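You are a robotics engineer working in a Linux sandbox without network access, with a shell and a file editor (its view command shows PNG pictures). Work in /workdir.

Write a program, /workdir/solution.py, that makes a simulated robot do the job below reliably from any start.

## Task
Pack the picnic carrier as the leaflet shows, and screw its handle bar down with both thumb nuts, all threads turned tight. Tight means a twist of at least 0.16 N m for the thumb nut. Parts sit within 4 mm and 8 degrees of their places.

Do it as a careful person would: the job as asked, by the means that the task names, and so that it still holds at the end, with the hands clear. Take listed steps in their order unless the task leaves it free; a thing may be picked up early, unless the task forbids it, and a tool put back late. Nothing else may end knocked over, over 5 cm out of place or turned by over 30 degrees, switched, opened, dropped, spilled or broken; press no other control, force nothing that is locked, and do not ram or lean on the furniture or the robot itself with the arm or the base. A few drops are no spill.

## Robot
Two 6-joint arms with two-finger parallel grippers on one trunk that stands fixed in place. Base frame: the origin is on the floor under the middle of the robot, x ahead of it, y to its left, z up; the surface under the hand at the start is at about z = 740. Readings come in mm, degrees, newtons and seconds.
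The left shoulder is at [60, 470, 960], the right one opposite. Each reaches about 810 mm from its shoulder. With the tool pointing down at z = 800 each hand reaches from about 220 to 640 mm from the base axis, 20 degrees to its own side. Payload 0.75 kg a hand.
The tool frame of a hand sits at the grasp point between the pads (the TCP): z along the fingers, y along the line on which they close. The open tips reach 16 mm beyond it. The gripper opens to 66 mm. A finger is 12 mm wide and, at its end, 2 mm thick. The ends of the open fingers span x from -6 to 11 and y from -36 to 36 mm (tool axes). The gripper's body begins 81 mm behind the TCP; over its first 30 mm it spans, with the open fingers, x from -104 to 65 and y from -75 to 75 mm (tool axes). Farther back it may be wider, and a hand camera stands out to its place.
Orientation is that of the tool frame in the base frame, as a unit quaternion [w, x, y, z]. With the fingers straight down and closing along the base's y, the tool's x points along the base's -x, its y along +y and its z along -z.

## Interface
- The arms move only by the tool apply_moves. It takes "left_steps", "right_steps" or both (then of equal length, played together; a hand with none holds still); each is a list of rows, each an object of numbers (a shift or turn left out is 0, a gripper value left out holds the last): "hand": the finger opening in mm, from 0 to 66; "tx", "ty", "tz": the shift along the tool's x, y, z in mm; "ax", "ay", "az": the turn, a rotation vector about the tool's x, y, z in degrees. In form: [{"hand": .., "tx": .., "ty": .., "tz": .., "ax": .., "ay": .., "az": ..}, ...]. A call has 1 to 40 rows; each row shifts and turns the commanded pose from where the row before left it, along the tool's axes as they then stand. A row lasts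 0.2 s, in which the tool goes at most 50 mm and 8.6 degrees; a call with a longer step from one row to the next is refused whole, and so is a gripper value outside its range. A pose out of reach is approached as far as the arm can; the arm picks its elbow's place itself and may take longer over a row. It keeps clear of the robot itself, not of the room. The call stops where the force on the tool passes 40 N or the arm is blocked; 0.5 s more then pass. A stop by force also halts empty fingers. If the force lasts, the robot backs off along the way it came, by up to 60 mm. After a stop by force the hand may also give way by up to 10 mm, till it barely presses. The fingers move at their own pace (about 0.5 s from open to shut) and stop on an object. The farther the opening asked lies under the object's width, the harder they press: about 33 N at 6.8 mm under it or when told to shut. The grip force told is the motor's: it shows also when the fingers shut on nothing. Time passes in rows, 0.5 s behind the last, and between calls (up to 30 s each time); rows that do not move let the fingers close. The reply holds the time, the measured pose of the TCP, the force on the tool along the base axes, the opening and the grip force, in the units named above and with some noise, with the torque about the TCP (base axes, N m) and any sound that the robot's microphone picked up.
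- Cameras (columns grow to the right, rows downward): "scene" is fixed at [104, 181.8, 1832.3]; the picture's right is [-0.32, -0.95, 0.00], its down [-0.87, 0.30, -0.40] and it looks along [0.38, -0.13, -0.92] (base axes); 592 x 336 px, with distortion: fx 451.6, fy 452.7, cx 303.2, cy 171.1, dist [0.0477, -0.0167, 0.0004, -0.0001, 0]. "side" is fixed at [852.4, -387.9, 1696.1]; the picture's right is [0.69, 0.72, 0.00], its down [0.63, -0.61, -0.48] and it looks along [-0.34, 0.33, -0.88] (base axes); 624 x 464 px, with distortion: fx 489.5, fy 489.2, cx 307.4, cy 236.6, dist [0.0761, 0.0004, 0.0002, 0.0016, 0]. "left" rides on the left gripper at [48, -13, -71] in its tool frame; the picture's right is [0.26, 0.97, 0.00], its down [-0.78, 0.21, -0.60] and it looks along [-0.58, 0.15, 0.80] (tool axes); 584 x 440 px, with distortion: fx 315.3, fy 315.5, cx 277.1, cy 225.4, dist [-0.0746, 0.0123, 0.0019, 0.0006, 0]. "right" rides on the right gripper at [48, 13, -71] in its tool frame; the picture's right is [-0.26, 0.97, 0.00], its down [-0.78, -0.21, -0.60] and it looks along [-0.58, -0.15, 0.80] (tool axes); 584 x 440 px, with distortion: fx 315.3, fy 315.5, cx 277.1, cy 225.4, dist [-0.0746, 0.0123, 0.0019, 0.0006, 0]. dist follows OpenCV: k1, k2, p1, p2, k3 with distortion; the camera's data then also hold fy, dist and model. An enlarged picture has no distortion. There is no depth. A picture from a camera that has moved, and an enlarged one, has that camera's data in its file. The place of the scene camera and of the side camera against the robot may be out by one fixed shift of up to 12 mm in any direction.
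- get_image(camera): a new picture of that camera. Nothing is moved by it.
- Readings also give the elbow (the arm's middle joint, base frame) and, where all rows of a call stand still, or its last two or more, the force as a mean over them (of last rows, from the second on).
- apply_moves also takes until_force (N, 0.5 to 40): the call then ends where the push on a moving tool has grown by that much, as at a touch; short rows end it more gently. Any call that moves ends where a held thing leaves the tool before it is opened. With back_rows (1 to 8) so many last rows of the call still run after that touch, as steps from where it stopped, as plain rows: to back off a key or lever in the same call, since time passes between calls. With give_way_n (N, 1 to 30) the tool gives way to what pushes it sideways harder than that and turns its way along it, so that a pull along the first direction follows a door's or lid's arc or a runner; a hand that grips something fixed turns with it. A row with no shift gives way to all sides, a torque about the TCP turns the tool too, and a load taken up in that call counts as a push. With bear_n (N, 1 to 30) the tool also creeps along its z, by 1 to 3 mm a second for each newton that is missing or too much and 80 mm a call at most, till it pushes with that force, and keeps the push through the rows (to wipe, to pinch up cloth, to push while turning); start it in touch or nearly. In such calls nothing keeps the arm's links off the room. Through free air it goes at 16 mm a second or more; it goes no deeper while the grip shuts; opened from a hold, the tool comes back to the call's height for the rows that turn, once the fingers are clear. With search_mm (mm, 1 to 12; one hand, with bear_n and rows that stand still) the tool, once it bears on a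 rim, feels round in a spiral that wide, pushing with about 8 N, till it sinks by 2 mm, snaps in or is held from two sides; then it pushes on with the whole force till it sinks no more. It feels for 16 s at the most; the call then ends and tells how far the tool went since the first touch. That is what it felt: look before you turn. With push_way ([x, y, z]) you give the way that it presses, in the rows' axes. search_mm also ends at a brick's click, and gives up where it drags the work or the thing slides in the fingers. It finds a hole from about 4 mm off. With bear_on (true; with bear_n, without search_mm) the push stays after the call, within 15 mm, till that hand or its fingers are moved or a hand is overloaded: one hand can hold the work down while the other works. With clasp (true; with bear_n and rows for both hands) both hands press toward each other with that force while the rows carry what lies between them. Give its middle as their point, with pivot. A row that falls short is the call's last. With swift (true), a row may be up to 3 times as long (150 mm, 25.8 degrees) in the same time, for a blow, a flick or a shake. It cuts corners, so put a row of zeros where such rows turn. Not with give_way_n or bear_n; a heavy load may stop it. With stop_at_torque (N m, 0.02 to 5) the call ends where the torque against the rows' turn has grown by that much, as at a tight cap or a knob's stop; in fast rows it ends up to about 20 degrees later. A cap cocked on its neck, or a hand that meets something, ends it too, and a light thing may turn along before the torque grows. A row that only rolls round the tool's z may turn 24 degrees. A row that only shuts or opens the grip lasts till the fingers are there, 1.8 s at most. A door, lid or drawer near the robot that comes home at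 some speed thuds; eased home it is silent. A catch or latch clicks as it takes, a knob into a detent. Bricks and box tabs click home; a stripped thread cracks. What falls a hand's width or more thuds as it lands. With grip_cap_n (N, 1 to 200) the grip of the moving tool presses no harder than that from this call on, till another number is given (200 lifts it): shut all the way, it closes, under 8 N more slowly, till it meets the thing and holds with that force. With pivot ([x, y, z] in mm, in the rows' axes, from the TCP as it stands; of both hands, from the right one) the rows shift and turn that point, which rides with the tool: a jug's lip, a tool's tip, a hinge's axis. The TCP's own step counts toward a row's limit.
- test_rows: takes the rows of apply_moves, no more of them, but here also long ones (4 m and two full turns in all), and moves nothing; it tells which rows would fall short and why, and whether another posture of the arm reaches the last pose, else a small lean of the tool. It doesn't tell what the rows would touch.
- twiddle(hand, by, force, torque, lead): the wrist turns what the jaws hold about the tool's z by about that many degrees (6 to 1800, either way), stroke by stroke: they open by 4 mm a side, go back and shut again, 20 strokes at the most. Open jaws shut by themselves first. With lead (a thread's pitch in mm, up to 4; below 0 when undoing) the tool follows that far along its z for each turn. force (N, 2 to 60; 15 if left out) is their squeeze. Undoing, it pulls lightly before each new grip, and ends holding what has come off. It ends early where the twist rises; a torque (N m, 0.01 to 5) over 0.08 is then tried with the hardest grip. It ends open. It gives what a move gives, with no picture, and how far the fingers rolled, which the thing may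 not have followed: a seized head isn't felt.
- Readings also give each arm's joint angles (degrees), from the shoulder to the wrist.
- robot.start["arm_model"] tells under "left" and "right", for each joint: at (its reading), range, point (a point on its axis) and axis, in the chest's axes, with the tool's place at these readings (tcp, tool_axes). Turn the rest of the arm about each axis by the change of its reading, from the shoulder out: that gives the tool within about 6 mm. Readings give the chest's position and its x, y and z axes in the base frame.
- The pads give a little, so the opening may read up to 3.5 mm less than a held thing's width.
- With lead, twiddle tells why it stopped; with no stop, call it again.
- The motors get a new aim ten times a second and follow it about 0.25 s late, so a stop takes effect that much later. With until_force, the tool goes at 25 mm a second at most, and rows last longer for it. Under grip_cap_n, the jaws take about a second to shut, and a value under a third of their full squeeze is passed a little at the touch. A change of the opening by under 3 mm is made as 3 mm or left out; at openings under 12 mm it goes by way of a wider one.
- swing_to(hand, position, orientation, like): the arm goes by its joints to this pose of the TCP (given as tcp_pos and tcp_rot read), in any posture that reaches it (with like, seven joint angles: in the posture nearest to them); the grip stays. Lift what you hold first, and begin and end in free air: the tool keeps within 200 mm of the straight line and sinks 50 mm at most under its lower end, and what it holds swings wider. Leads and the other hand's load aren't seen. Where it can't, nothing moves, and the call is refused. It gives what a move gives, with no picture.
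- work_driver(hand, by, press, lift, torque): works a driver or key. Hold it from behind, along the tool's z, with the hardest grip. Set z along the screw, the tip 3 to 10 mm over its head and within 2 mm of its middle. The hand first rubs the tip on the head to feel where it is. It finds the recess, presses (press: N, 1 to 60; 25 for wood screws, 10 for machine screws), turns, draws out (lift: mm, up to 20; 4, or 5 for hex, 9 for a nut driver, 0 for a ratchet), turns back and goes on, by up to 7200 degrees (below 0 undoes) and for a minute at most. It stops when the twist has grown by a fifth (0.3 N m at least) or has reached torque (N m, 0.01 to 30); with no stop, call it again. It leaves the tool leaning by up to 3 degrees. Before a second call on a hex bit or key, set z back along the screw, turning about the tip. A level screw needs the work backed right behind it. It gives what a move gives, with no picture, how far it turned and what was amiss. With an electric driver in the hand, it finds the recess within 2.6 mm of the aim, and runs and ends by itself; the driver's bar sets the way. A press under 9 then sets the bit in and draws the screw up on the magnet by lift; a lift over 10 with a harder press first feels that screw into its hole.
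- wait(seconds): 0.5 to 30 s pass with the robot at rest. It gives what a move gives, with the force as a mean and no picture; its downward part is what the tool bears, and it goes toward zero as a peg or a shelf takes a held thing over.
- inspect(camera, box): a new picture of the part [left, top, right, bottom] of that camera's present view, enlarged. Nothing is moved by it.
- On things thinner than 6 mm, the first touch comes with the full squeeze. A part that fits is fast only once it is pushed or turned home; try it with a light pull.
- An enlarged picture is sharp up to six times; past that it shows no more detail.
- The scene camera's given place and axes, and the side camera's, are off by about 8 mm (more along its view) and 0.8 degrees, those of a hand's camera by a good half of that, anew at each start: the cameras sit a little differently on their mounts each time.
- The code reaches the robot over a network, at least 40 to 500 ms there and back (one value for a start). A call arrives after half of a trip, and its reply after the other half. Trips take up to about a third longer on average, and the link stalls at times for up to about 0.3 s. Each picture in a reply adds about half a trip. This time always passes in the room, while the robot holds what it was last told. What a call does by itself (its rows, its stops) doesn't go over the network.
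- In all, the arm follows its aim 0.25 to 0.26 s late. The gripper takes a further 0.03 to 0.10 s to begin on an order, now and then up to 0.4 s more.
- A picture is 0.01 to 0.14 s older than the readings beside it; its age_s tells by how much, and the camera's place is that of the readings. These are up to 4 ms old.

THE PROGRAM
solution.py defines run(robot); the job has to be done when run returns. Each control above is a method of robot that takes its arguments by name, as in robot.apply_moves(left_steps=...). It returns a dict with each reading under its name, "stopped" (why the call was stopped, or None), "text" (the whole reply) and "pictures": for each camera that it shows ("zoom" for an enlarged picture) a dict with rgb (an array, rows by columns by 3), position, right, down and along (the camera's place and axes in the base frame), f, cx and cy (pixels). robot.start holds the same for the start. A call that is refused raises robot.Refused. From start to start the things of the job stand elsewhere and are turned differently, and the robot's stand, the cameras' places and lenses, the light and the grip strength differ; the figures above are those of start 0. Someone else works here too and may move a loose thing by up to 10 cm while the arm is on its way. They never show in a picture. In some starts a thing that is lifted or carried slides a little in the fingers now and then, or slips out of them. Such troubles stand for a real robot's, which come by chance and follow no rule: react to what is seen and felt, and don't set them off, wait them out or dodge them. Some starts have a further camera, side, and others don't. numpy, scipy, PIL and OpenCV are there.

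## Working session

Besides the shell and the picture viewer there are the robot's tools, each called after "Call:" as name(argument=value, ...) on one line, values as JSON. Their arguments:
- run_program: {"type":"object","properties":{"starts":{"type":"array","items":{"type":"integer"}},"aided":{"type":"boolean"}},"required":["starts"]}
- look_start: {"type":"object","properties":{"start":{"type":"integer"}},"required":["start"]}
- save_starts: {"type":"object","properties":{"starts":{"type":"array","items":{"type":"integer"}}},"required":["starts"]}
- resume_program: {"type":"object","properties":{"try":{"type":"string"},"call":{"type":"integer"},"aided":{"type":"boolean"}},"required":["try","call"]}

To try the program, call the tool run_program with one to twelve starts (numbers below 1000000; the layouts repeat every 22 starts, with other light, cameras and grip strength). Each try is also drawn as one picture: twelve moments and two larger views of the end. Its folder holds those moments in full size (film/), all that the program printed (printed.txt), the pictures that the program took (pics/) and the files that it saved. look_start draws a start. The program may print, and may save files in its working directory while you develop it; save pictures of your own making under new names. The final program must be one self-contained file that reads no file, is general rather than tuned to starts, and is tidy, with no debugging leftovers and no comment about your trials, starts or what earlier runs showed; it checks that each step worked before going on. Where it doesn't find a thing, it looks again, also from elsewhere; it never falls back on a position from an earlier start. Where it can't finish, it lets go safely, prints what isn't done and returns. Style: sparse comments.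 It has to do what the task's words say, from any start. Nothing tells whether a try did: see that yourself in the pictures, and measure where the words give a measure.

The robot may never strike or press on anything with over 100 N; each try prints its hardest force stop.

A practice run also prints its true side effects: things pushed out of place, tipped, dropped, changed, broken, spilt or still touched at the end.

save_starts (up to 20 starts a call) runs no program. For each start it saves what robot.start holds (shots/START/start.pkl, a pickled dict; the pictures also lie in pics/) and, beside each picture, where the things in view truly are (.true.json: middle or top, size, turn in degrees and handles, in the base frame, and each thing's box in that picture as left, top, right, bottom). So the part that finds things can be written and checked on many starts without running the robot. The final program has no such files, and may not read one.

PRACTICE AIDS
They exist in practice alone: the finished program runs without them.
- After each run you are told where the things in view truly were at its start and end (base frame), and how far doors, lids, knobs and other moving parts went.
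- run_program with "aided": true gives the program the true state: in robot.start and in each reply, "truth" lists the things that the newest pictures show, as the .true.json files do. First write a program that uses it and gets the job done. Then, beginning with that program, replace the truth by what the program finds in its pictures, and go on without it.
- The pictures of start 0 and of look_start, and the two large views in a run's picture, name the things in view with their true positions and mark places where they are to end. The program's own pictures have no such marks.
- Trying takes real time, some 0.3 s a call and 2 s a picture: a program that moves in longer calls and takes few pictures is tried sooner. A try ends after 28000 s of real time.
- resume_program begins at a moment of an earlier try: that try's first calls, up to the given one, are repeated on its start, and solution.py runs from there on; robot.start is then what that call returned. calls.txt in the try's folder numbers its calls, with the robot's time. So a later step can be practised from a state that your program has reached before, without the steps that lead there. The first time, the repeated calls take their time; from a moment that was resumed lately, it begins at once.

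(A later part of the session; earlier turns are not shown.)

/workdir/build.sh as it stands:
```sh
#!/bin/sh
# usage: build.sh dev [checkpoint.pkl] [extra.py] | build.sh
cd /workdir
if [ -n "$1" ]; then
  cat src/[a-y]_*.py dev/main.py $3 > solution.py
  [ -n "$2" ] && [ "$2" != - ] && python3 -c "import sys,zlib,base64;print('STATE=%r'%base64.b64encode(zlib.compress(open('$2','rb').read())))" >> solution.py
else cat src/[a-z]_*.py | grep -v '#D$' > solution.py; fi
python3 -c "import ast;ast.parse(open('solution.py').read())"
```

```bash
cd /workdir; (timeout 560 python3 dev/mix.py "range(200,230)" 0.3 0.15 > /tmp/ma.txt 2>&1 &) ; timeout 560 python3 dev/mix.py "range(230,260)" 0.3 0.15 > /tmp/mb.txt 2>&1; sleep 5; cat /tmp/ma.txt /tmp/mb.txt | grep -v "^Starting" | cut -c1-200
```

```text
200 22s 22 ok MOVED nut [ 683. -505.] SLIP nut [541. 186.] tilt 90 -125 FRAME[380. -40.]-60 SLIP shaker [ 452. -182.] tilt 0 0
201 EXC TypeError("'NoneType' object is not subscriptable")
202 29s 21 ok MOVED nut [ 353. -116.] SLIP shaker [ 408. -286.] tilt 90 -149 FRAME[ 340. -100.]-90
203 26s 20 ok MOVED nut [ 260. -121.] FRAME[400. -20.]-60 SLIP divider [333. -54.] tilt 0 0 SLIP nut [482. 404.] tilt 0 0
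204 16s 19 ok FRAME[340.   0.]-90 MOVED green tier [591. 176.] SLIP pink tier [415.  15.] tilt 0 0
205 28s 22 ok MOVED lid [371. 164.] FRAME[380. -20.]-60 SLIP white tier [351. 286.] tilt 0 0 SLIP shaker [ 500. -289.] tilt 90 -164
206 26s 22 ok MOVED nut [303. -95.] FRAME[340. -20.]105 SLIP cup [ 655. -189.] tilt 0 0 SLIP cup [453. -43.] tilt 0 0
207 EXC TypeError("'NoneType' object is not subscriptable")
208 19s 17 ok MOVED nut [607.  29.] FRAME[380.   0.]-75 SLIP white tier [367. 185.] tilt 0 0
209 EXC TypeError("'NoneType' object is not subscriptable")
210 27s 19 ok MOVED cup [308.  24.] SLIP cup [328. -20.] tilt 0 0 FRAME[340. -20.]-30 SLIP nut [ 491. -246.] tilt 0 0
211 19s 16 ok SLIP nut [326. -67.] tilt 0 0 MOVED nut [ 256. -122.] FRAME[420. -20.]-75
212 22s 18 ok MOVED flask [ 343. -162.] FRAME[340.   0.]-75
213 22s 20 ok MOVED nut [256. -12.] SLIP nut [ 427. -126.] tilt 180 109 SLIP nut [404. 462.] tilt 0 0 FRAME[400. -20.]-75 SLIP shaker [ 562. -161.] tilt 0 0
214 21s 18 ok MOVED divider [ 261. -185.] FRAME[340. -20.]90
215 20s 17 ok FRAME[340.   0.]-60 MOVED nut [591.  69.]
216 20s 16 ok SLIP nut [383. 367.] tilt 0 0 FRAME[360.  60.]-150 MOVED divider [ 333. -281.]
217 18s 18 ok MOVED nut [358.   6.] FRAME[360.  20.]-105 SLIP cup [547. 138.] tilt 0 0 SLIP nut [ 406. -178.] tilt 0 0
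218 26s 20 ok MOVED flask [316.  99.] FRAME[360. -60.]-45 SLIP flask [ 513. -281.] tilt 0 0 SLIP bar [ 443. -288.] tilt 0 0
219 22s 19 TROUBLE no grip takes the nut where it is SLIP lid [299. 156.] tilt 0 0 MOVED nut [ 249. -130.] FRAME[380. -20.]-75 SLIP nut [ 341. -160.] tilt 90 114
220 EXC TypeError("'NoneType' object is not subscriptable")
221 23s 21 ok MOVED nut [317.  16.] FRAME[420. -40.]-60 SLIP shaker [ 443. -231.] tilt 0 0 SLIP flask [ 500. -144.] tilt 0 0
222 EXC TypeError("'NoneType' object is not subscriptable")
223 15s 15 ok SLIP shaker [ 513. -306.] tilt 0 0 MOVED nut [ 309. -154.] FRAME[340. -20.]-75
224 16s 20 ok MOVED flask [575.  59.] FRAME[340.   0.]-75 SLIP nut [340. 158.] tilt 0 0 SLIP nut [341. 192.] tilt 0 0
225 24s 20 ok MOVED flask [339. 105.] FRAME[380. -60.]-45 SLIP nut [ 445. -284.] tilt 180 -34
230 20s 19 ok FRAME[340.   0.]-75 MOVED green tier [636. 465.] SLIP divider [259. -54.] tilt 0 0
231 EXC TypeError("'NoneType' object is not subscriptable")
232 19s 17 ok MOVED flask [ 244. -110.] FRAME[350.   0.]-90 SLIP lid [448. 211.] tilt 0 0
233 20s 21 ok MOVED cup [287.  17.] FRAME[360.   0.]120 SLIP nut [ 424. -133.] tilt 0 0 SLIP nut [ 412. -150.] tilt 0 0
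234 23s 21 ok MOVED nut [ 631. -279.] SLIP shaker [ 324. -417.] tilt 0 0 FRAME[360. -80.]-60 SLIP cup [ 317. -190.] tilt 0 0 SLIP cup [ 443. -214.] tilt 97 53
235 17s 17 ok MOVED nut [343. -37.] FRAME[340.   0.]-90 SLIP green tier [433. 194.] tilt 0 0
236 32s 22 ok MOVED divider [ 397. -111.] SLIP cup [608. 178.] tilt 0 0 FRAME[360.  20.]-75 SLIP cup [ 317. -177.] tilt 0 0
237 17s 17 ok MOVED nut [236. -13.] FRAME[340. -20.]90 SLIP shaker [420.  43.] tilt 0 0
238 19s 17 ok MOVED nut [ 231. -221.] FRAME[360. -40.]-30 SLIP shaker [ 409. -418.] tilt 0 0
239 30s 22 ok MOVED nut [296.  28.] FRAME[340. -20.]105 SLIP lid [317. 141.] tilt 0 0 SLIP shaker [415.  57.] tilt 90 -74
240 22s 17 ok SLIP cup [ 366. -119.] tilt 0 0 MOVED nut [256. -83.] FRAME[340.   0.]-60
241 21s 18 ok MOVED flask [239. -65.] SLIP shaker [ 681. -177.] tilt 0 0 FRAME[380. -80.]-60 SLIP bar [516. -74.] tilt 0 0
242 22s 18 ok MOVED cup [233. -33.] SLIP nut [259. 104.] tilt 90 131 FRAME[400. -40.]-75 SLIP pink tier [458. 182.] tilt 0 0
243 22s 22 ok MOVED divider [299.  10.] SLIP nut [421.  92.] tilt 0 0 FRAME[367.  20.]-90 SLIP flask [ 327. -119.] tilt 0 0 SLIP cup [ 387. -137.] tilt 0 0
244 EXC TypeError("'NoneType' object is not subscriptable")
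245 17s 15 ok MOVED divider [262. -80.] FRAME[360.  20.]-90
246 21s 17 ok FRAME[360.   0.]-135 MOVED cup [494. -35.] SLIP lid [282. 123.] tilt 0 0
247 23s 17 ok SLIP divider [ 312. -297.] tilt 0 0 FRAME[360. -20.]120 MOVED cup [598. -86.]
248 EXC TypeError("'NoneType' object is not subscriptable")
249 16s 17 ok MOVED nut [236. -38.] SLIP shaker [ 642. -171.] tilt 0 0 FRAME[380. -20.]-75
250 27s 23 ok MOVED nut [392. -61.] SLIP nut [ 445. -206.] tilt 90 -48 FRAME[340. -20.]-45 SLIP shaker [ 447. -143.] tilt 0 0
251 16s 18 ok MOVED cup [512.  47.] FRAME[360. -40.]150 SLIP pink tier [576. 158.] tilt 0 0 SLIP flask [ 266. -283.] tilt 90 -72
252 17s 17 ok FRAME[380. -60.]-45 MOVED divider [ 439. -336.] SLIP flask [ 504. -138.] tilt 0 0
253 29s 22 ok MOVED nut [ 686. -335.] SLIP cup [ 664. -387.] tilt 180 8 FRAME[380. -60.]-45 SLIP flask [ 552. -354.] tilt 0 0
254 21s 7 TROUBLE no grip takes the shaker where it is SLIP flask [ 313. -206.] tilt 90 151 SLIP shaker [ 663. -223.] tilt 90 112 MOVED flask [ 434. -236.]
255 19s 20 ok MOVED nut [229. -65.] SLIP nut [ 416. -161.] tilt 180 51 FRAME[340.  20.]-90 SLIP shaker [ 544. -103.] tilt 0 0 SLIP nut [ 491. -212.] tilt 0 0
256 18s 18 ok SLIP flask [ 307. -206.] tilt 0 0 FRAME[340.   0.]105 MOVED pink tier [616. 316.] SLIP lid [449. 188.] tilt 0 0
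```

```bash
cd /workdir; for s in 201 207 209; do timeout 100 python3 dev/mix.py "[$s]" 0.3 0.15 v 2>&1 | grep -E "line [0-9]+, in|Error" | cut -c1-120 | tail -7; echo; done
```

```text
  File "/workdir/solution.py", line 1871, in put_right
  File "/workdir/solution.py", line 1840, in topple
  File "/workdir/solution.py", line 880, in move
  File "/workdir/solution.py", line 867, in follow
  File "/workdir/solution.py", line 847, in play
  File "/workdir/solution.py", line 63, in offset
TypeError: 'NoneType' object is not subscriptable

  File "/workdir/solution.py", line 1871, in put_right
  File "/workdir/solution.py", line 1840, in topple
  File "/workdir/solution.py", line 880, in move
  File "/workdir/solution.py", line 867, in follow
  File "/workdir/solution.py", line 847, in play
  File "/workdir/solution.py", line 63, in offset
TypeError: 'NoneType' object is not subscriptable

  File "/workdir/solution.py", line 1871, in put_right
  File "/workdir/solution.py", line 1840, in topple
  File "/workdir/solution.py", line 880, in move
  File "/workdir/solution.py", line 867, in follow
  File "/workdir/solution.py", line 847, in play
  File "/workdir/solution.py", line 63, in offset
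TypeError: 'NoneType' object is not subscriptable
```

```bash
cd /workdir; ./build.sh; rm -rf src_067; cp -r src src_067; cp solution.py final_067.py; awk 'length>130' solution.py; grep -nE "trace|checkpoint|#D|truth|open\(|pickle" solution.py; diff final_058.py solution.py; tail -25 solution.py; python3 - <<'E'
import ast,re
s=open('/workdir/solution.py').read(); t=ast.parse(s)
names=[n.name for n in ast.walk(t) if isinstance(n,(ast.FunctionDef,ast.ClassDef))]
print('unused:',[n for n in names if len(re.findall(r'\b'+n+r'\b',s))<2])
E
```

```text
289c289
<           'bar': [(111, 90)], 'tier': [(90, 0)], 'divider': [(90, 45)]}
---
>           'bar': [(111, 90)], 'tier': [(90, 0)], 'divider': [(90, 45)], 'lid': [(180, 0)]}
304c304
<     yaw = np.degrees(np.arctan2(T[1, 2], T[0, 2])) if abs(S[2, 2]) < 0.5 else yaw_of(T) * (S[2, 2] > 0)
---
>     yaw = np.degrees(np.arctan2(T[1, 2], T[0, 2])) if abs(S[2, 2]) < 0.5 else yaw_of(T @ inv(S))
339a340
>     'upturned lid': {'black': circle(6, 0, 12) + square(45, 0)},
560c561
<         for colour, P in thing.marks.items():
---
>         for colour, P in thing.marks(T):
601c602
<                              for colour, P in thing.marks.items()], 0)
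---
>                              for colour, P in thing.marks(T)], 0)
1028d1028
<         self.marks = {colour: np.array(P, float) for colour, P in MARKS[name].items()}
1034a1035,1038
>     def marks(self, T):
>         marks = MARKS.get('upturned ' + self.name) if T[2, 2] < 0 else None
>         return [(colour, np.array(P, float)) for colour, P in (marks or MARKS[self.name]).items()]
> 
1123,1124c1127,1128
< # To turn a part upright: its width, and where along its axis it is held from its top's side and from its foot's.
< RIGHTING = {'fallen flask': (44, 55, 45), 'fallen shaker': (28, 45, 30),
---
> # To turn a part upright: its width, and where it is held along its axis: from its top's side, its foot's, or when hemmed in.
> RIGHTING = {'fallen flask': (44, 55, 45, 14, 68), 'fallen shaker': (28, 45, 30, 9, 62),
1147a1152,1153
>         rows += [row for height in heights[2:] for tilt in (48, 70, 90, 110, 132)
>                  for row in around(15, (0, 0, height), width, (tilt, -tilt), room=12, cost=12, pad=(3, 0, 12), ease=3)]
1154a1161,1162
>     elif kind == 'fallen lid':
>         rows = [[Grip((49.4, 0, 5), bearing, 0, 10, room=32, cant=cant, ease=9)] for bearing, cant in ((180, 90), (0, -90))]
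1266c1274
<                       for yaw in range(0, (thing.shape.period or 1) if stance[2, 2] > 0.5 else 360, 30)])
---
>                       for yaw in range(0, (thing.shape.period or 1) if stance[2, 2] > 0.99 else 360, 30)])
1396a1405,1409
>     def stack(self):
>         """The packed tiers and the lid, from the bottom up, so long as the bar does not lie over them."""
>         barred = any(part.kind == 'bar' for part in self.packed())
>         return [part for part in self.packed() if part.kind in SHALLOW and not barred]
> 
1677,1679c1690,1693
<     def take(self, arm, thing, grip):
<         was = thing.T
<         self.travel(arm, raised(arm, was @ grip.G @ pose((15, 0, -85)), put(was @ grip.G, grip.pad), self.points()), 66)
---
>     def take(self, arm, thing, grip, skew=None):
>         """Given a skew, the fingers come on at an angle to the thing, which swings into the grip as it is lifted."""
>         was, G = thing.T, grip.G if skew is None else skew @ grip.G
>         self.travel(arm, raised(arm, was @ G @ pose((15, 0, -85)), put(was @ G, grip.pad), self.points()), 66)
1684c1698,1699
<         tool, up = thing.T @ grip.G, thing.T[:3, 2] if tilt_of(thing.T) < 45 else Z
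---
>         tool = thing.T @ G
>         up = -tool[:3, 2] if skew is not None else thing.T[:3, 2] if tilt_of(thing.T) < 45 else Z
1702a1718,1720
>         if skew is not None:
>             arm.fingers(0, grip_cap_n=8)
>             arm.move(shifted(tool, 70 * Z), 20, learn=False)
1759c1777
<         """Move a loose part that hems the wanted one in, or else the nearest that may. False if there is none to move."""
---
>         """Move a part that hems the wanted one in, or else the nearest loose one that may. False if there is none to move."""
1763c1781,1784
<             gaps[part] = tree.query(part.crown[:, :2])[0].min() - part.height - 100 * frees
---
>             gaps[part] = tree.query(part.crown[:, :2])[0].min() - part.height - 300 * frees
>         upper, standing = self.stack()[1:], tilt_of(wanted.T) < 45 and aground(wanted.kind, wanted.T)
>         if upper and not standing and taking_costs(self.arms, wanted, self.things(*upper)).min() < np.inf:
>             gaps[upper[-1]] = -150
1769a1791
>                 part.seat = None
1802a1825,1840
>     def turn_over(self, lid):
>         """Pinch the edge of a lid that rests on its knob, swing it round and let it go at a slant, knob uppermost."""
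>         points, pivot, choices = self.points(lid), np.array([44, 0, 14]), []
>         spots, cost = free_spots(lid, self.desk, points, self.frame.crown, touching('lid', turn(Y * -45)))
>         target = Reach(self.arms, lid.state, spots, points)
>         target.add(3 * (cost - REGRIP) + norm(spots[:, :2, 3] - lid.T[:2, 3], axis=1) / 150)
>         for yaw, angle in itertools.product(range(0, 360, 90), (0, 25, 45)):
>             T, skew = lid.T @ level((0, 0, 0), yaw), pose(pivot, turn(Y * angle)) @ pose(-pivot)
>             transfer = relay(Reach(self.arms, lid.state, T @ skew, points), target)
>             choices.append((transfer.cost + angle / 10, transfer, T, skew))
>         _, transfer, lid.T, skew = min(choices, key=lambda choice: choice[0])
>         if not transfer.arm:
>             return self.advance(lid, transfer)
>         self.take(transfer.arm, lid, transfer.take, skew)
>         self.put_down(transfer.arm, transfer.T, transfer.leave)
> 
1805c1843
<         for _ in range(8):
---
>         for _ in range(12):
1809,1810c1847,1848
<             if fallen and part.kind in PUSHES:
<                 self.topple(part)
---
>             if fallen and part.state not in RIGHTING:
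>                 (self.topple if part.kind in PUSHES else self.turn_over)(part)
2141,2143c2179,2180
<         stack = [part for part in self.packed() if part.kind in SHALLOW]
<         if stack and not any(part.kind == 'bar' for part in self.packed()):
<             self.examine(stack[-1], stack[-1].seat)
---
>         for top in self.stack()[-1:]:
>             self.examine(top, top.seat)
2149c2186
<             part.seat = pose((np.sign(x) * POST, 0, POST_TOP + 16.5))
---
>             part.seat = pose((np.sign(x) * POST, 0, POST_TOP + np.clip(z - POST_TOP, 10.5, 16.5)))
2181,2182c2218,2219
<             if miss[2] > depth - 1.8 or norm(miss[:2]) > 3:
<                 # A light pull tells for sure whether the thread has it.
---
>             if miss[2] + norm(miss[:2]) > depth - 0.3:
>                 # In doubt, a light pull tells whether the thread has it.
2184c2221
<             if arm.T[2, 3] < low[2, 3] + 4:
---
>             if arm.T[2, 3] < low[2, 3] + 5:
2193,2194c2230,2234
<         if fit.score > 0.25:
<             self.set_frame(shifted(self.frame.T, offset(fit.T, nut.T)[:3] * [1, 1, 0]))
---
>         if fit.score < 0.17:
>             nut.seat = None
>             nut.lose()
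>             raise Again('the nut is not on its stud')
>         self.set_frame(shifted(self.frame.T, offset(fit.T, nut.T)[:3] * [1, 1, 0]))
                    self.check_stack()
                return self.pack(name, free)

    def work(self):
        self.prepare()
        self.place_frame()
        self.finish()

    def finish(self):
        for _ in range(30):
            self.persist(self.proceed)
            if not self.undone():
                return self.persist(self.park_both)
        raise Trouble('the parts do not stay in their places')


def run(robot):
    job = Job(robot)
    try:
        job.work()
    except Exception as trouble:
        print(f'Gave up: {trouble}. Not done: {", ".join(job.undone()) or "taking the hands away"}.')
        job.withdraw()
    else:
        print('The carrier is packed and both nuts are tight.')
unused: []
```

Call:
run_program(starts=[194,195,196,197,198,199,200,201,202,203,204,205])

```text
start 194: the program ran to its end; ended at 1904 s after 1050 calls; force stops 0; side effects: none; picture: runs/067_start194/film.png
truly, at the start (base frame, mm): carrier frame middle [440.0, 19.0, 836.0], turned 0.0 degrees; green tier middle [710.0, 406.0, 763.0], turned -113.0 degrees; white tier middle [493.0, 476.0, 763.0], turned 91.0 degrees; pink tier middle [579.0, 211.0, 763.0], turned 115.0 degrees; cross divider middle [320.0, -211.0, 755.0], turned 107.0 degrees; tier lid middle [351.0, 276.0, 754.0], turned -60.0 degrees; sake flask middle [643.0, 81.0, 798.0], turned -142.0 degrees; sake cup middle [495.0, -104.0, 754.0], turned -64.0 degrees; sake flask middle [487.0, -200.0, 798.0], turned -159.0 degrees; sake cup middle [628.0, -90.0, 754.0], turned -44.0 degrees; spice shaker middle [631.0, -278.0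, 780.0], turned -107.0 degrees; handle bar middle [461.0, -372.0, 765.0], turned -14.0 degrees; thumb nut middle [280.0, -84.0, 748.0], turned 77.0 degrees; thumb nut middle [413.0, -100.0, 748.0], turned 81.0 degrees
truly, at the end (base frame, mm): carrier frame middle [332.0, -19.0, 836.0], turned 89.0 degrees; green tier middle [332.0, -66.0, 778.0], turned 89.0 degrees; white tier middle [331.0, -66.0, 820.0], turned 179.0 degrees; pink tier middle [331.0, -66.0, 862.0], turned -1.0 degrees; cross divider middle [332.0, -66.0, 778.0], turned -91.0 degrees; tier lid middle [331.0, -67.0, 895.0], turned -1.0 degrees; sake flask middle [367.0, 27.0, 812.0], turned -97.0 degrees; sake cup middle [299.0, 27.0, 864.0], turned -15.0 degrees; sake flask middle [300.0, 28.0, 812.0], turned -55.0 degrees; sake cup middle [368.0, 28.0, 864.0], turned -134.0 degrees; spice shaker middle [334.0, 72.0, 794.0], turned -47.0 degrees; handle bar middle [332.0, -19.0, 938.0], turned 89.0 degrees; thumb nut middle [334.0, 100.0, 931.0], turned 81.0 degrees; thumb nut middle [330.0, -138.0, 931.0], turned 179.0 degrees
Starting the step over: the green tier slipped from the hand.
Starting the step over: the cup slipped from the hand.
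The carrier is packed and both nuts are tight.

start 195: the program ran to its end; ended at 1647 s after 1011 calls; force stops 0; side effects: none; picture: runs/067_start195/film.png
truly, at the start (base frame, mm): carrier frame middle [490.0, -32.0, 836.0], turned -87.0 degrees; green tier middle [689.0, 368.0, 763.0], turned -21.0 degrees; white tier middle [440.0, 441.0, 763.0], turned 16.0 degrees; pink tier middle [490.0, 209.0, 763.0], turned -90.0 degrees; cross divider middle [386.0, -302.0, 755.0], turned -107.0 degrees; tier lid middle [304.0, 121.0, 754.0], turned -173.0 degrees; sake flask middle [338.0, -106.0, 798.0], turned 105.0 degrees; sake cup middle [300.0, -3.0, 754.0], turned 155.0 degrees; sake flask middle [631.0, -332.0, 798.0], turned 88.0 degrees; sake cup middle [533.0, -232.0, 754.0], turned 127.0 degrees; spice shaker middle [378.0, -469.0, 780.0], turned -166.0 degrees; handle bar middle [593.0, -496.0, 765.0], turned -4.0 degrees; thumb nut middle [648.0, -128.0, 748.0], turned 12.0 degrees; thumb nut middle [655.0, -426.0, 748.0], turned -134.0 degrees
truly, at the end (base frame, mm): carrier frame middle [379.0, -108.0, 836.0], turned -17.0 degrees; green tier middle [334.0, -94.0, 778.0], turned -107.0 degrees; white tier middle [335.0, -94.0, 820.0], turned 163.0 degrees; pink tier middle [335.0, -94.0, 862.0], turned 163.0 degrees; cross divider middle [334.0, -94.0, 778.0], turned 162.0 degrees; tier lid middle [335.0, -94.0, 895.0], turned 163.0 degrees; sake flask middle [434.0, -90.0, 812.0], turned 173.0 degrees; sake cup middle [432.0, -91.0, 864.0], turned 20.0 degrees; sake flask middle [414.0, -154.0, 812.0], turned 25.0 degrees; sake cup middle [415.0, -154.0, 864.0], turned 30.0 degrees; spice shaker middle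 [466.0, -135.0, 794.0], turned 147.0 degrees; handle bar middle [380.0, -107.0, 938.0], turned -17.0 degrees; thumb nut middle [265.0, -73.0, 931.0], turned 64.0 degrees; thumb nut middle [492.0, -143.0, 931.0], turned 40.0 degrees
Starting the step over: the cup is no longer under the hand.
Starting the step over: the cup stands elsewhere.
Starting the step over: the pink tier slipped from the hand.
Starting the step over: the flask slipped from the hand.
Starting the step over: the cup slipped from the hand.
The carrier is packed and both nuts are tight.

start 196: the program ran to its end; ended at 1462 s after 893 calls; force stops 0; side effects: none; picture: runs/067_start196/film.png
truly, at the start (base frame, mm): carrier frame middle [477.0, 70.0, 836.0], turned -90.0 degrees; green tier middle [683.0, 326.0, 763.0], turned -131.0 degrees; white tier middle [447.0, 483.0, 763.0], turned 43.0 degrees; pink tier middle [515.0, 308.0, 763.0], turned 89.0 degrees; cross divider middle [332.0, -196.0, 755.0], turned 135.0 degrees; tier lid middle [363.0, 305.0, 754.0], turned -15.0 degrees; sake flask middle [608.0, 138.0, 798.0], turned 143.0 degrees; sake cup middle [623.0, -5.0, 754.0], turned -8.0 degrees; sake flask middle [472.0, -292.0, 798.0], turned -5.0 degrees; sake cup middle [370.0, -368.0, 754.0], turned 127.0 degrees; spice shaker middle [519.0, -369.0, 780.0], turned -176.0 degrees; handle bar middle [620.0, -181.0, 765.0], turned 105.0 degrees; thumb nut middle [482.0, -114.0, 748.0], turned -173.0 degrees; thumb nut middle [435.0, -205.0, 748.0], turned -31.0 degrees
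truly, at the end (base frame, mm): carrier frame middle [352.0, 3.0, 836.0], turned -90.0 degrees; green tier middle [351.0, 49.0, 778.0], turned -90.0 degrees; white tier middle [351.0, 50.0, 820.0], turned 0.0 degrees; pink tier middle [351.0, 50.0, 862.0], turned 91.0 degrees; cross divider middle [351.0, 49.0, 778.0], turned 91.0 degrees; tier lid middle [351.0, 50.0, 895.0], turned -89.0 degrees; sake flask middle [385.0, -44.0, 812.0], turned 98.0 degrees; sake cup middle [385.0, -44.0, 864.0], turned -121.0 degrees; sake flask middle [319.0, -45.0, 812.0], turned -50.0 degrees; sake cup middle [321.0, -46.0, 864.0], turned 84.0 degrees; spice shaker middle [352.0, -89.0, 794.0], turned 93.0 degrees; handle bar middle [352.0, 3.0, 938.0], turned 90.0 degrees; thumb nut middle [352.0, -116.0, 931.0], turned -178.0 degrees; thumb nut middle [351.0, 122.0, 931.0], turned 42.0 degrees
Starting the step over: the pink tier is no longer under the hand.
Starting the step over: the pink tier stands elsewhere.
The carrier is packed and both nuts are tight.

start 197: the program ran to its end; ended at 1513 s after 868 calls; force stops 0; side effects: none; picture: runs/067_start197/film.png
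truly, at the start (base frame, mm): carrier frame middle [477.0, 70.0, 836.0], turned -90.0 degrees; green tier middle [573.0, 510.0, 763.0], turned -171.0 degrees; white tier middle [349.0, 496.0, 763.0], turned 147.0 degrees; pink tier middle [571.0, 333.0, 763.0], turned -71.0 degrees; cross divider middle [372.0, -134.0, 755.0], turned -93.0 degrees; tier lid middle [344.0, 305.0, 754.0], turned -105.0 degrees; sake flask middle [609.0, 51.0, 798.0], turned -49.0 degrees; sake cup middle [274.0, -115.0, 754.0], turned 136.0 degrees; sake flask middle [335.0, -18.0, 798.0], turned -31.0 degrees; sake cup middle [440.0, -285.0, 754.0], turned -164.0 degrees; spice shaker middle [738.0, -190.0, 780.0], turned 116.0 degrees; handle bar middle [659.0, -379.0, 765.0], turned -13.0 degrees; thumb nut middle [485.0, -378.0, 748.0], turned -166.0 degrees; thumb nut middle [616.0, -102.0, 748.0], turned -92.0 degrees
truly, at the end (base frame, mm): carrier frame middle [333.0, 62.0, 836.0], turned -91.0 degrees; green tier middle [334.0, 108.0, 778.0], turned 179.0 degrees; white tier middle [334.0, 109.0, 820.0], turned 179.0 degrees; pink tier middle [335.0, 108.0, 862.0], turned -91.0 degrees; cross divider middle [334.0, 107.0, 778.0], turned -1.0 degrees; tier lid middle [334.0, 109.0, 895.0], turned -91.0 degrees; sake flask middle [365.0, 15.0, 812.0], turned 130.0 degrees; sake cup middle [365.0, 13.0, 864.0], turned 150.0 degrees; sake flask middle [299.0, 16.0, 812.0], turned 178.0 degrees; sake cup middle [300.0, 15.0, 864.0], turned -75.0 degrees; spice shaker middle [332.0, -29.0, 794.0], turned -154.0 degrees; handle bar middle [332.0, 60.0, 938.0], turned 89.0 degrees; thumb nut middle [332.0, -57.0, 931.0], turned 21.0 degrees; thumb nut middle [335.0, 181.0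, 931.0], turned 179.0 degrees
Starting the step over: the divider is no longer under the hand.
Starting the step over: the divider stands elsewhere.
The carrier is packed and both nuts are tight.

start 198: the program ran to its end; ended at 1407 s after 881 calls; force stops 0; side effects: none; picture: runs/067_start198/film.png
truly, at the start (base frame, mm): carrier frame middle [502.0, 53.0, 836.0], turned -94.0 degrees; green tier middle [604.0, 469.0, 763.0], turned -87.0 degrees; white tier middle [441.0, 424.0, 763.0], turned 6.0 degrees; pink tier middle [591.0, 286.0, 763.0], turned 99.0 degrees; cross divider middle [347.0, -39.0, 755.0], turned -85.0 degrees; tier lid middle [442.0, 265.0, 754.0], turned -86.0 degrees; sake flask middle [632.0, -129.0, 798.0], turned -117.0 degrees; sake cup middle [663.0, -335.0, 754.0], turned 130.0 degrees; sake flask middle [658.0, -40.0, 798.0], turned 7.0 degrees; sake cup middle [360.0, -164.0, 754.0], turned 135.0 degrees; spice shaker middle [493.0, -141.0, 780.0], turned 19.0 degrees; handle bar middle [443.0, -394.0, 765.0], turned 28.0 degrees; thumb nut middle [288.0, -178.0, 748.0], turned -65.0 degrees; thumb nut middle [508.0, -239.0, 748.0], turned 47.0 degrees
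truly, at the end (base frame, mm): carrier frame middle [354.0, 4.0, 836.0], turned -90.0 degrees; green tier middle [354.0, 51.0, 778.0], turned 0.0 degrees; white tier middle [355.0, 50.0, 820.0], turned 90.0 degrees; pink tier middle [356.0, 51.0, 862.0], turned 90.0 degrees; cross divider middle [354.0, 50.0, 778.0], turned -180.0 degrees; tier lid middle [355.0, 50.0, 895.0], turned -90.0 degrees; sake flask middle [320.0, -43.0, 812.0], turned 4.0 degrees; sake cup middle [321.0, -44.0, 864.0], turned -171.0 degrees; sake flask middle [388.0, -42.0, 812.0], turned -98.0 degrees; sake cup middle [387.0, -42.0, 864.0], turned 14.0 degrees; spice shaker middle [354.0, -86.0, 794.0], turned -85.0 degrees; handle bar middle [355.0, 3.0, 938.0], turned 90.0 degrees; thumb nut middle [354.0, 123.0, 931.0], turned -71.0 degrees; thumb nut middle [354.0, -115.0, 931.0], turned 174.0 degrees
The carrier is packed and both nuts are tight.

start 199: the program ran to its end; ended at 1758 s after 837 calls; force stops 0; side effects: none; picture: runs/067_start199/film.png
truly, at the start (base frame, mm): carrier frame middle [431.0, 146.0, 836.0], turned 66.0 degrees; green tier middle [594.0, 617.0, 763.0], turned 42.0 degrees; white tier middle [335.0, 600.0, 763.0], turned -166.0 degrees; pink tier middle [600.0, 419.0, 763.0], turned -171.0 degrees; cross divider middle [330.0, -94.0, 755.0], turned 73.0 degrees; tier lid middle [431.0, 409.0, 754.0], turned -129.0 degrees; sake flask middle [624.0, 309.0, 798.0], turned 82.0 degrees; sake cup middle [595.0, 46.0, 754.0], turned -57.0 degrees; sake flask middle [503.0, -111.0, 798.0], turned 5.0 degrees; sake cup middle [607.0, 130.0, 754.0], turned -119.0 degrees; spice shaker middle [393.0, -350.0, 780.0],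 turned 159.0 degrees; handle bar middle [550.0, -233.0, 765.0], turned -4.0 degrees; thumb nut middle [517.0, -373.0, 748.0], turned -61.0 degrees; thumb nut middle [364.0, -216.0, 748.0], turned -22.0 degrees
truly, at the end (base frame, mm): carrier frame middle [338.0, 4.0, 836.0], turned 91.0 degrees; green tier middle [338.0, -44.0, 778.0], turned -89.0 degrees; white tier middle [338.0, -43.0, 820.0], turned -89.0 degrees; pink tier middle [339.0, -43.0, 862.0], turned 91.0 degrees; cross divider middle [337.0, -44.0, 778.0], turned 1.0 degrees; tier lid middle [339.0, -43.0, 895.0], turned -89.0 degrees; sake flask middle [370.0, 52.0, 812.0], turned -6.0 degrees; sake cup middle [370.0, 52.0, 864.0], turned 92.0 degrees; sake flask middle [304.0, 51.0, 812.0], turned 65.0 degrees; sake cup middle [304.0, 51.0, 864.0], turned -163.0 degrees; spice shaker middle [337.0, 95.0, 794.0], turned -154.0 degrees; handle bar middle [337.0, 3.0, 938.0], turned 91.0 degrees; thumb nut middle [336.0, 123.0, 931.0], turned 8.0 degrees; thumb nut middle [339.0, -115.0, 931.0], turned 159.0 degrees
Starting the step over: the nut is no longer under the hand.
Starting the step over: the nut stands elsewhere.
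The carrier is packed and both nuts are tight.

start 200: the program ran to its end; ended at 1508 s after 842 calls; force stops 0; side effects: none; picture: runs/067_start200/film.png
truly, at the start (base frame, mm): carrier frame middle [558.0, -47.0, 836.0], turned -75.0 degrees; green tier middle [567.0, 411.0, 763.0], turned -151.0 degrees; white tier middle [347.0, 415.0, 763.0], turned -121.0 degrees; pink tier middle [578.0, 245.0, 763.0], turned -117.0 degrees; cross divider middle [339.0, -55.0, 755.0], turned 126.0 degrees; tier lid middle [340.0, 123.0, 754.0], turned 149.0 degrees; sake flask middle [362.0, -381.0, 798.0], turned -117.0 degrees; sake cup middle [553.0, -357.0, 754.0], turned -96.0 degrees; sake flask middle [556.0, -270.0, 798.0], turned 98.0 degrees; sake cup middle [739.0, -293.0, 754.0], turned -169.0 degrees; spice shaker middle [291.0, -349.0, 780.0], turned 46.0 degrees; handle bar middle [440.0, -533.0, 765.0], turned -152.0 degrees; thumb nut middle [359.0, -216.0, 748.0], turned 91.0 degrees; thumb nut middle [410.0, -166.0, 748.0], turned -168.0 degrees
truly, at the end (base frame, mm): carrier frame middle [390.0, -106.0, 836.0], turned -30.0 degrees; green tier middle [349.0, -83.0, 778.0], turned 60.0 degrees; white tier middle [350.0, -83.0, 820.0], turned 60.0 degrees; pink tier middle [350.0, -83.0, 862.0], turned 150.0 degrees; cross divider middle [349.0, -83.0, 778.0], turned -30.0 degrees; tier lid middle [351.0, -83.0, 895.0], turned 60.0 degrees; sake flask middle [446.0, -102.0, 812.0], turned -148.0 degrees; sake cup middle [414.0, -158.0, 864.0], turned 39.0 degrees; sake flask middle [414.0, -157.0, 812.0], turned -143.0 degrees; sake cup middle [446.0, -102.0, 864.0], turned -154.0 degrees; spice shaker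 middle [468.0, -152.0, 794.0], turned -29.0 degrees; handle bar middle [389.0, -107.0, 938.0], turned -30.0 degrees; thumb nut middle [492.0, -166.0, 931.0], turned 98.0 degrees; thumb nut middle [287.0, -46.0, 931.0], turned -129.0 degrees
Starting the step over: the cup slipped from the hand.
The carrier is packed and both nuts are tight.

start 201: the program ran to its end; ended at 1604 s after 845 calls; force stops 0; side effects: none; picture: runs/067_start201/film.png
truly, at the start (base frame, mm): carrier frame middle [499.0, 38.0, 836.0], turned 146.0 degrees; green tier middle [624.0, 478.0, 763.0], turned -38.0 degrees; white tier middle [428.0, 435.0, 763.0], turned -133.0 degrees; pink tier middle [557.0, 278.0, 763.0], turned -95.0 degrees; cross divider middle [550.0, -265.0, 755.0], turned 99.0 degrees; tier lid middle [372.0, 271.0, 754.0], turned -172.0 degrees; sake flask middle [322.0, -171.0, 798.0], turned 1.0 degrees; sake cup middle [372.0, -297.0, 754.0], turned 139.0 degrees; sake flask middle [388.0, -205.0, 798.0], turned 78.0 degrees; sake cup middle [455.0, -372.0, 754.0], turned -2.0 degrees; spice shaker middle [604.0, -400.0, 780.0], turned 96.0 degrees; handle bar middle [700.0, -340.0, 765.0], turned 70.0 degrees; thumb nut middle [637.0, -131.0, 748.0], turned -117.0 degrees; thumb nut middle [518.0, -130.0, 748.0], turned 90.0 degrees
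truly, at the end (base frame, mm): carrier frame middle [403.0, 15.0, 836.0], turned -107.0 degrees; green tier middle [417.0, 60.0, 778.0], turned -17.0 degrees; white tier middle [417.0, 60.0, 820.0], turned 73.0 degrees; pink tier middle [417.0, 60.0, 862.0], turned 163.0 degrees; cross divider middle [417.0, 59.0, 778.0], turned 164.0 degrees; tier lid middle [418.0, 60.0, 895.0], turned -17.0 degrees; sake flask middle [357.0, -21.0, 812.0], turned -30.0 degrees; sake cup middle [358.0, -21.0, 864.0], turned 63.0 degrees; sake flask middle [420.0, -40.0, 812.0], turned 16.0 degrees; sake cup middle [421.0, -40.0, 864.0], turned -34.0 degrees; spice shaker middle [376.0, -72.0, 794.0], turned -11.0 degrees; handle bar middle [402.0, 15.0, 938.0], turned 73.0 degrees; thumb nut middle [438.0, 129.0, 931.0], turned 0.0 degrees; thumb nut middle [369.0, -99.0, 931.0], turned -82.0 degrees
Starting the step over: the bar stands elsewhere.
Starting the step over: the bar stands elsewhere.
The carrier is packed and both nuts are tight.

start 202: the program ran to its end; ended at 1476 s after 887 calls; force stops 0; side effects: none; picture: runs/067_start202/film.png
truly, at the start (base frame, mm): carrier frame middle [394.0, -10.0, 836.0], turned 178.0 degrees; green tier middle [578.0, 336.0, 763.0], turned 119.0 degrees; white tier middle [361.0, 351.0, 763.0], turned 35.0 degrees; pink tier middle [531.0, 172.0, 763.0], turned 93.0 degrees; cross divider middle [314.0, -342.0, 755.0], turned 9.0 degrees; tier lid middle [331.0, 170.0, 754.0], turned 143.0 degrees; sake flask middle [561.0, -200.0, 798.0], turned -141.0 degrees; sake cup middle [588.0, -22.0, 754.0], turned 172.0 degrees; sake flask middle [325.0, -183.0, 798.0], turned 71.0 degrees; sake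 cup middle [440.0, -249.0, 754.0], turned -87.0 degrees; spice shaker middle [407.0, -350.0, 780.0], turned 17.0 degrees; handle bar middle [496.0, -519.0, 765.0], turned -52.0 degrees; thumb nut middle [419.0, -157.0, 748.0], turned -6.0 degrees; thumb nut middle [242.0, -136.0, 748.0], turned -60.0 degrees
truly, at the end (base frame, mm): carrier frame middle [360.0, -50.0, 836.0], turned 149.0 degrees; green tier middle [400.0, -75.0, 778.0], turned 59.0 degrees; white tier middle [400.0, -75.0, 820.0], turned -121.0 degrees; pink tier middle [400.0, -76.0, 862.0], turned 59.0 degrees; cross divider middle [400.0, -76.0, 778.0], turned 149.0 degrees; tier lid middle [399.0, -75.0, 895.0], turned -121.0 degrees; sake flask middle [336.0, 2.0, 812.0], turned 38.0 degrees; sake cup middle [337.0, 2.0, 864.0], turned 178.0 degrees; sake flask middle [302.0, -55.0, 812.0], turned 85.0 degrees; sake cup middle [302.0, -54.0, 864.0], turned -60.0 degrees; spice shaker middle [282.0, -3.0, 794.0], turned 150.0 degrees; handle bar middle [361.0, -51.0, 938.0], turned 149.0 degrees; thumb nut middle [258.0, 11.0, 931.0], turned -61.0 degrees; thumb nut middle [462.0, -112.0, 931.0], turned 111.0 degrees
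The carrier is packed and both nuts are tight.

start 203: the program ran to its end; ended at 1731 s after 1040 calls; force stops 0; side effects: none; picture: runs/067_start203/film.png
truly, at the start (base frame, mm): carrier frame middle [463.0, 0.0, 836.0], turned 104.0 degrees; green tier middle [680.0, 508.0, 763.0], turned -36.0 degrees; white tier middle [358.0, 448.0, 763.0], turned 28.0 degrees; pink tier middle [664.0, 265.0, 763.0], turned -120.0 degrees; cross divider middle [308.0, -252.0, 755.0], turned -3.0 degrees; tier lid middle [351.0, 265.0, 754.0], turned 148.0 degrees; sake flask middle [480.0, -191.0, 798.0], turned -116.0 degrees; sake cup middle [637.0, -122.0, 754.0], turned -180.0 degrees; sake flask middle [529.0, -286.0, 798.0], turned 6.0 degrees; sake cup middle [291.0, -39.0, 754.0], turned 113.0 degrees; spice shaker middle [397.0, -193.0, 780.0], turned 43.0 degrees; handle bar middle [550.0, -394.0, 765.0], turned 7.0 degrees; thumb nut middle [421.0, -319.0, 748.0], turned 103.0 degrees; thumb nut middle [593.0, -188.0, 748.0], turned 105.0 degrees
truly, at the end (base frame, mm): carrier frame middle [357.0, 3.0, 836.0], turned -75.0 degrees; green tier middle [345.0, 48.0, 778.0], turned 15.0 degrees; white tier middle [345.0, 48.0, 820.0], turned 15.0 degrees; pink tier middle [345.0, 48.0, 862.0], turned -75.0 degrees; cross divider middle [344.0, 47.0, 778.0], turned -165.0 degrees; tier lid middle [344.0, 48.0, 895.0], turned 105.0 degrees; sake cup middle [401.0, -35.0, 864.0], turned 62.0 degrees; sake flask middle [402.0, -34.0, 812.0], turned 164.0 degrees; sake cup middle [338.0, -52.0, 864.0], turned -106.0 degrees; spice shaker middle [381.0, -86.0, 794.0], turned -62.0 degrees; handle bar middle [357.0, 2.0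, 938.0], turned 105.0 degrees; thumb nut middle [326.0, 117.0, 931.0], turned -115.0 degrees; thumb nut middle [388.0, -112.0, 931.0], turned 14.0 degrees
Starting the step over: the cup stands elsewhere.
Starting the step over: the frame slipped from the hand.
Starting the step over: the flask slipped from the hand.
Starting the step over: the cup slipped from the hand.
The carrier is packed and both nuts are tight.

start 204: the program ran to its end; ended at 1603 s after 879 calls; force stops 0; side effects: none; picture: runs/067_start204/film.png
truly, at the start (base frame, mm): carrier frame middle [478.0, 117.0, 836.0], turned -5.0 degrees; green tier middle [528.0, 480.0, 763.0], turned -43.0 degrees; white tier middle [354.0, 501.0, 763.0], turned 160.0 degrees; pink tier middle [518.0, 304.0, 763.0], turned 172.0 degrees; cross divider middle [321.0, -155.0, 755.0], turned 12.0 degrees; tier lid middle [325.0, 284.0, 754.0], turned -178.0 degrees; sake flask middle [323.0, -273.0, 798.0], turned 48.0 degrees; sake cup middle [419.0, -13.0, 754.0], turned -155.0 degrees; sake flask middle [554.0, -142.0, 798.0], turned 115.0 degrees; sake cup middle [674.0, -248.0, 754.0], turned 140.0 degrees; spice shaker middle [429.0, -129.0, 780.0], turned -116.0 degrees; handle bar middle [413.0, -363.0, 765.0], turned 178.0 degrees; thumb nut middle [500.0, -14.0, 748.0], turned 145.0 degrees; thumb nut middle [603.0, -51.0, 748.0], turned 161.0 degrees
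truly, at the end (base frame, mm): carrier frame middle [361.0, 1.0, 836.0], turned -75.0 degrees; green tier middle [349.0, 46.0, 778.0], turned -75.0 degrees; white tier middle [348.0, 45.0, 820.0], turned 105.0 degrees; pink tier middle [349.0, 46.0, 862.0], turned 15.0 degrees; cross divider middle [348.0, 46.0, 778.0], turned 105.0 degrees; tier lid middle [348.0, 46.0, 895.0], turned -165.0 degrees; sake flask middle [341.0, -53.0, 812.0], turned 18.0 degrees; sake cup middle [341.0, -53.0, 864.0], turned 174.0 degrees; sake flask middle [405.0, -37.0, 812.0], turned -67.0 degrees; sake cup middle [405.0, -36.0, 864.0], turned -106.0 degrees; spice shaker middle [384.0, -88.0, 794.0], turned 144.0 degrees; handle bar middle [362.0, 1.0, 938.0], turned -75.0 degrees; thumb nut middle [391.0, -114.0, 931.0], turned 172.0 degrees; thumb nut middle [330.0, 115.0, 931.0], turned -167.0 degrees
The carrier is packed and both nuts are tight.

start 205: the program ran to its end; ended at 1478 s after 817 calls; force stops 0; side effects: none; picture: runs/067_start205/film.png
truly, at the start (base frame, mm): carrier frame middle [516.0, 6.0, 836.0], turned -25.0 degrees; green tier middle [638.0, 462.0, 763.0], turned -98.0 degrees; white tier middle [463.0, 460.0, 763.0], turned -122.0 degrees; pink tier middle [630.0, 238.0, 763.0], turned -61.0 degrees; cross divider middle [412.0, -224.0, 755.0], turned -87.0 degrees; tier lid middle [393.0, 217.0, 754.0], turned -151.0 degrees; sake flask middle [322.0, -213.0, 798.0], turned 2.0 degrees; sake cup middle [563.0, -153.0, 754.0], turned 97.0 degrees; sake flask middle [631.0, -284.0, 798.0], turned 50.0 degrees; sake cup middle [479.0, -333.0, 754.0], turned -173.0 degrees; spice shaker middle [678.0, -142.0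, 780.0], turned -116.0 degrees; handle bar middle [579.0, -480.0, 765.0], turned 150.0 degrees; thumb nut middle [508.0, -263.0, 748.0], turned -126.0 degrees; thumb nut middle [334.0, -66.0, 748.0], turned -108.0 degrees
truly, at the end (base frame, mm): carrier frame middle [355.0, 22.0, 836.0], turned -89.0 degrees; green tier middle [354.0, 68.0, 778.0], turned 1.0 degrees; white tier middle [355.0, 68.0, 820.0], turned -89.0 degrees; pink tier middle [355.0, 67.0, 862.0], turned 1.0 degrees; cross divider middle [354.0, 69.0, 778.0], turned -179.0 degrees; tier lid middle [354.0, 68.0, 895.0], turned -179.0 degrees; sake flask middle [388.0, -24.0, 812.0], turned 78.0 degrees; sake cup middle [390.0, -25.0, 864.0], turned -172.0 degrees; sake flask middle [322.0, -25.0, 812.0], turned -10.0 degrees; sake cup middle [322.0, -25.0, 864.0], turned -83.0 degrees; spice shaker middle [355.0, -69.0, 794.0], turned -100.0 degrees; handle bar middle [355.0, 21.0, 938.0], turned -89.0 degrees; thumb nut middle [356.0, -97.0, 931.0], turned 6.0 degrees; thumb nut middle [353.0, 141.0, 931.0], turned 20.0 degrees
The carrier is packed and both nuts are tight.
```

```bash
cd /workdir && cmp solution.py final_067.py && echo same && wc -l solution.py && python -m py_compile solution.py && grep -nE "open\(|np\.load|pickle|imread|imwrite|truth" solution.py | head; ls runs/067_start203 runs/067_start203/film; tail -40 runs/067_start203/printed.txt
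```

```text
same
2318 solution.py
runs/067_start203:
calls.txt
film
film.png
pics
printed.txt
solution.py

runs/067_start203/film:
00_0s.png
01_49s.png
02_115s.png
03_179s.png
04_300s.png
05_403s.png
06_622s.png
07_859s.png
08_1060s.png
09_1200s.png
10_1479s.png
11_1731s.png
Starting the step over: the cup stands elsewhere.
Starting the step over: the frame slipped from the hand.
Starting the step over: the flask slipped from the hand.
Starting the step over: the cup slipped from the hand.
The carrier is packed and both nuts are tight.
```

View /workdir/runs/067_start203/film.png

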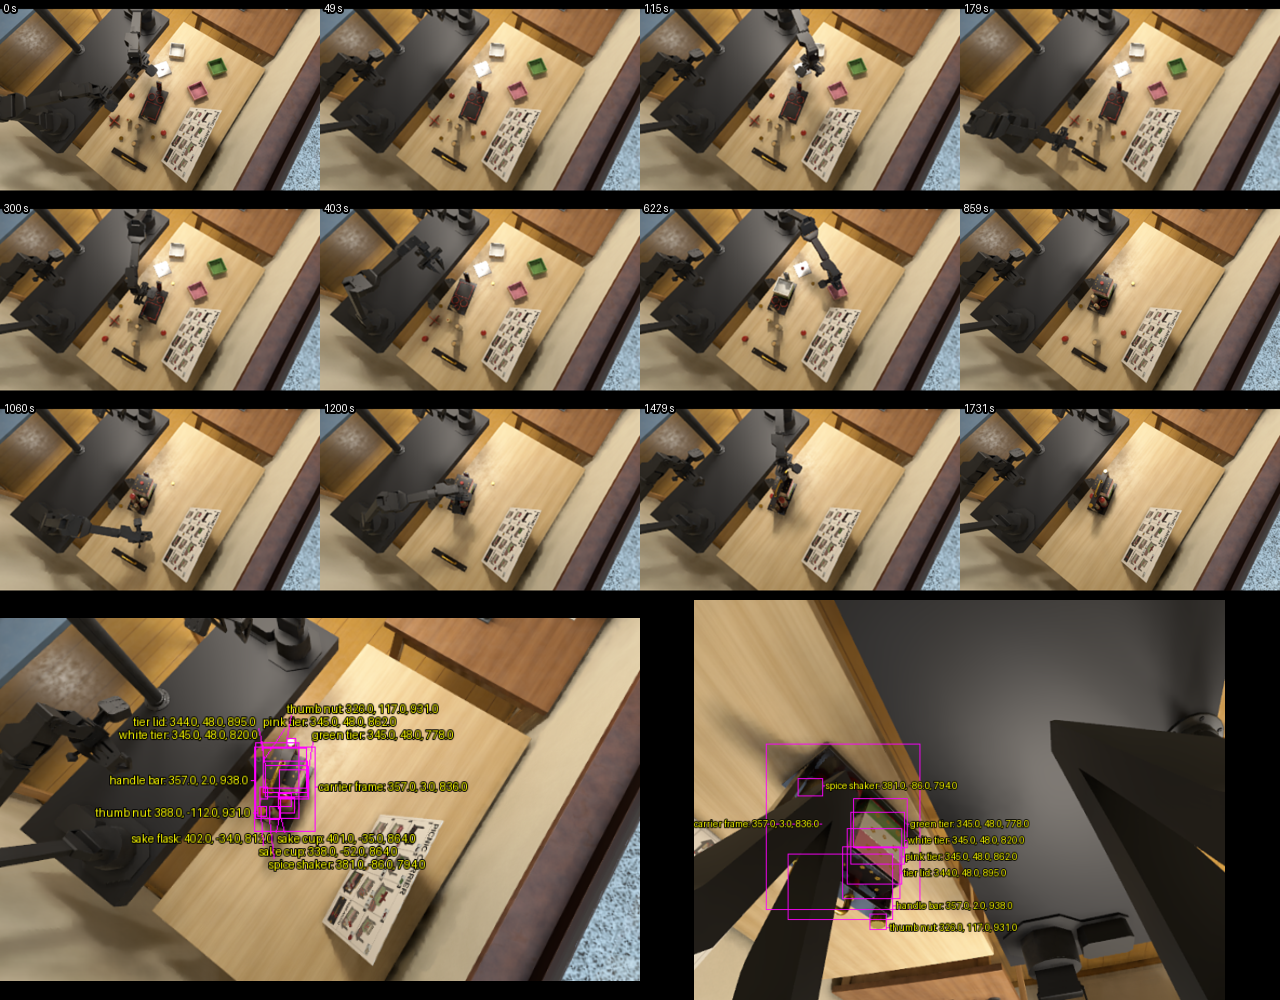

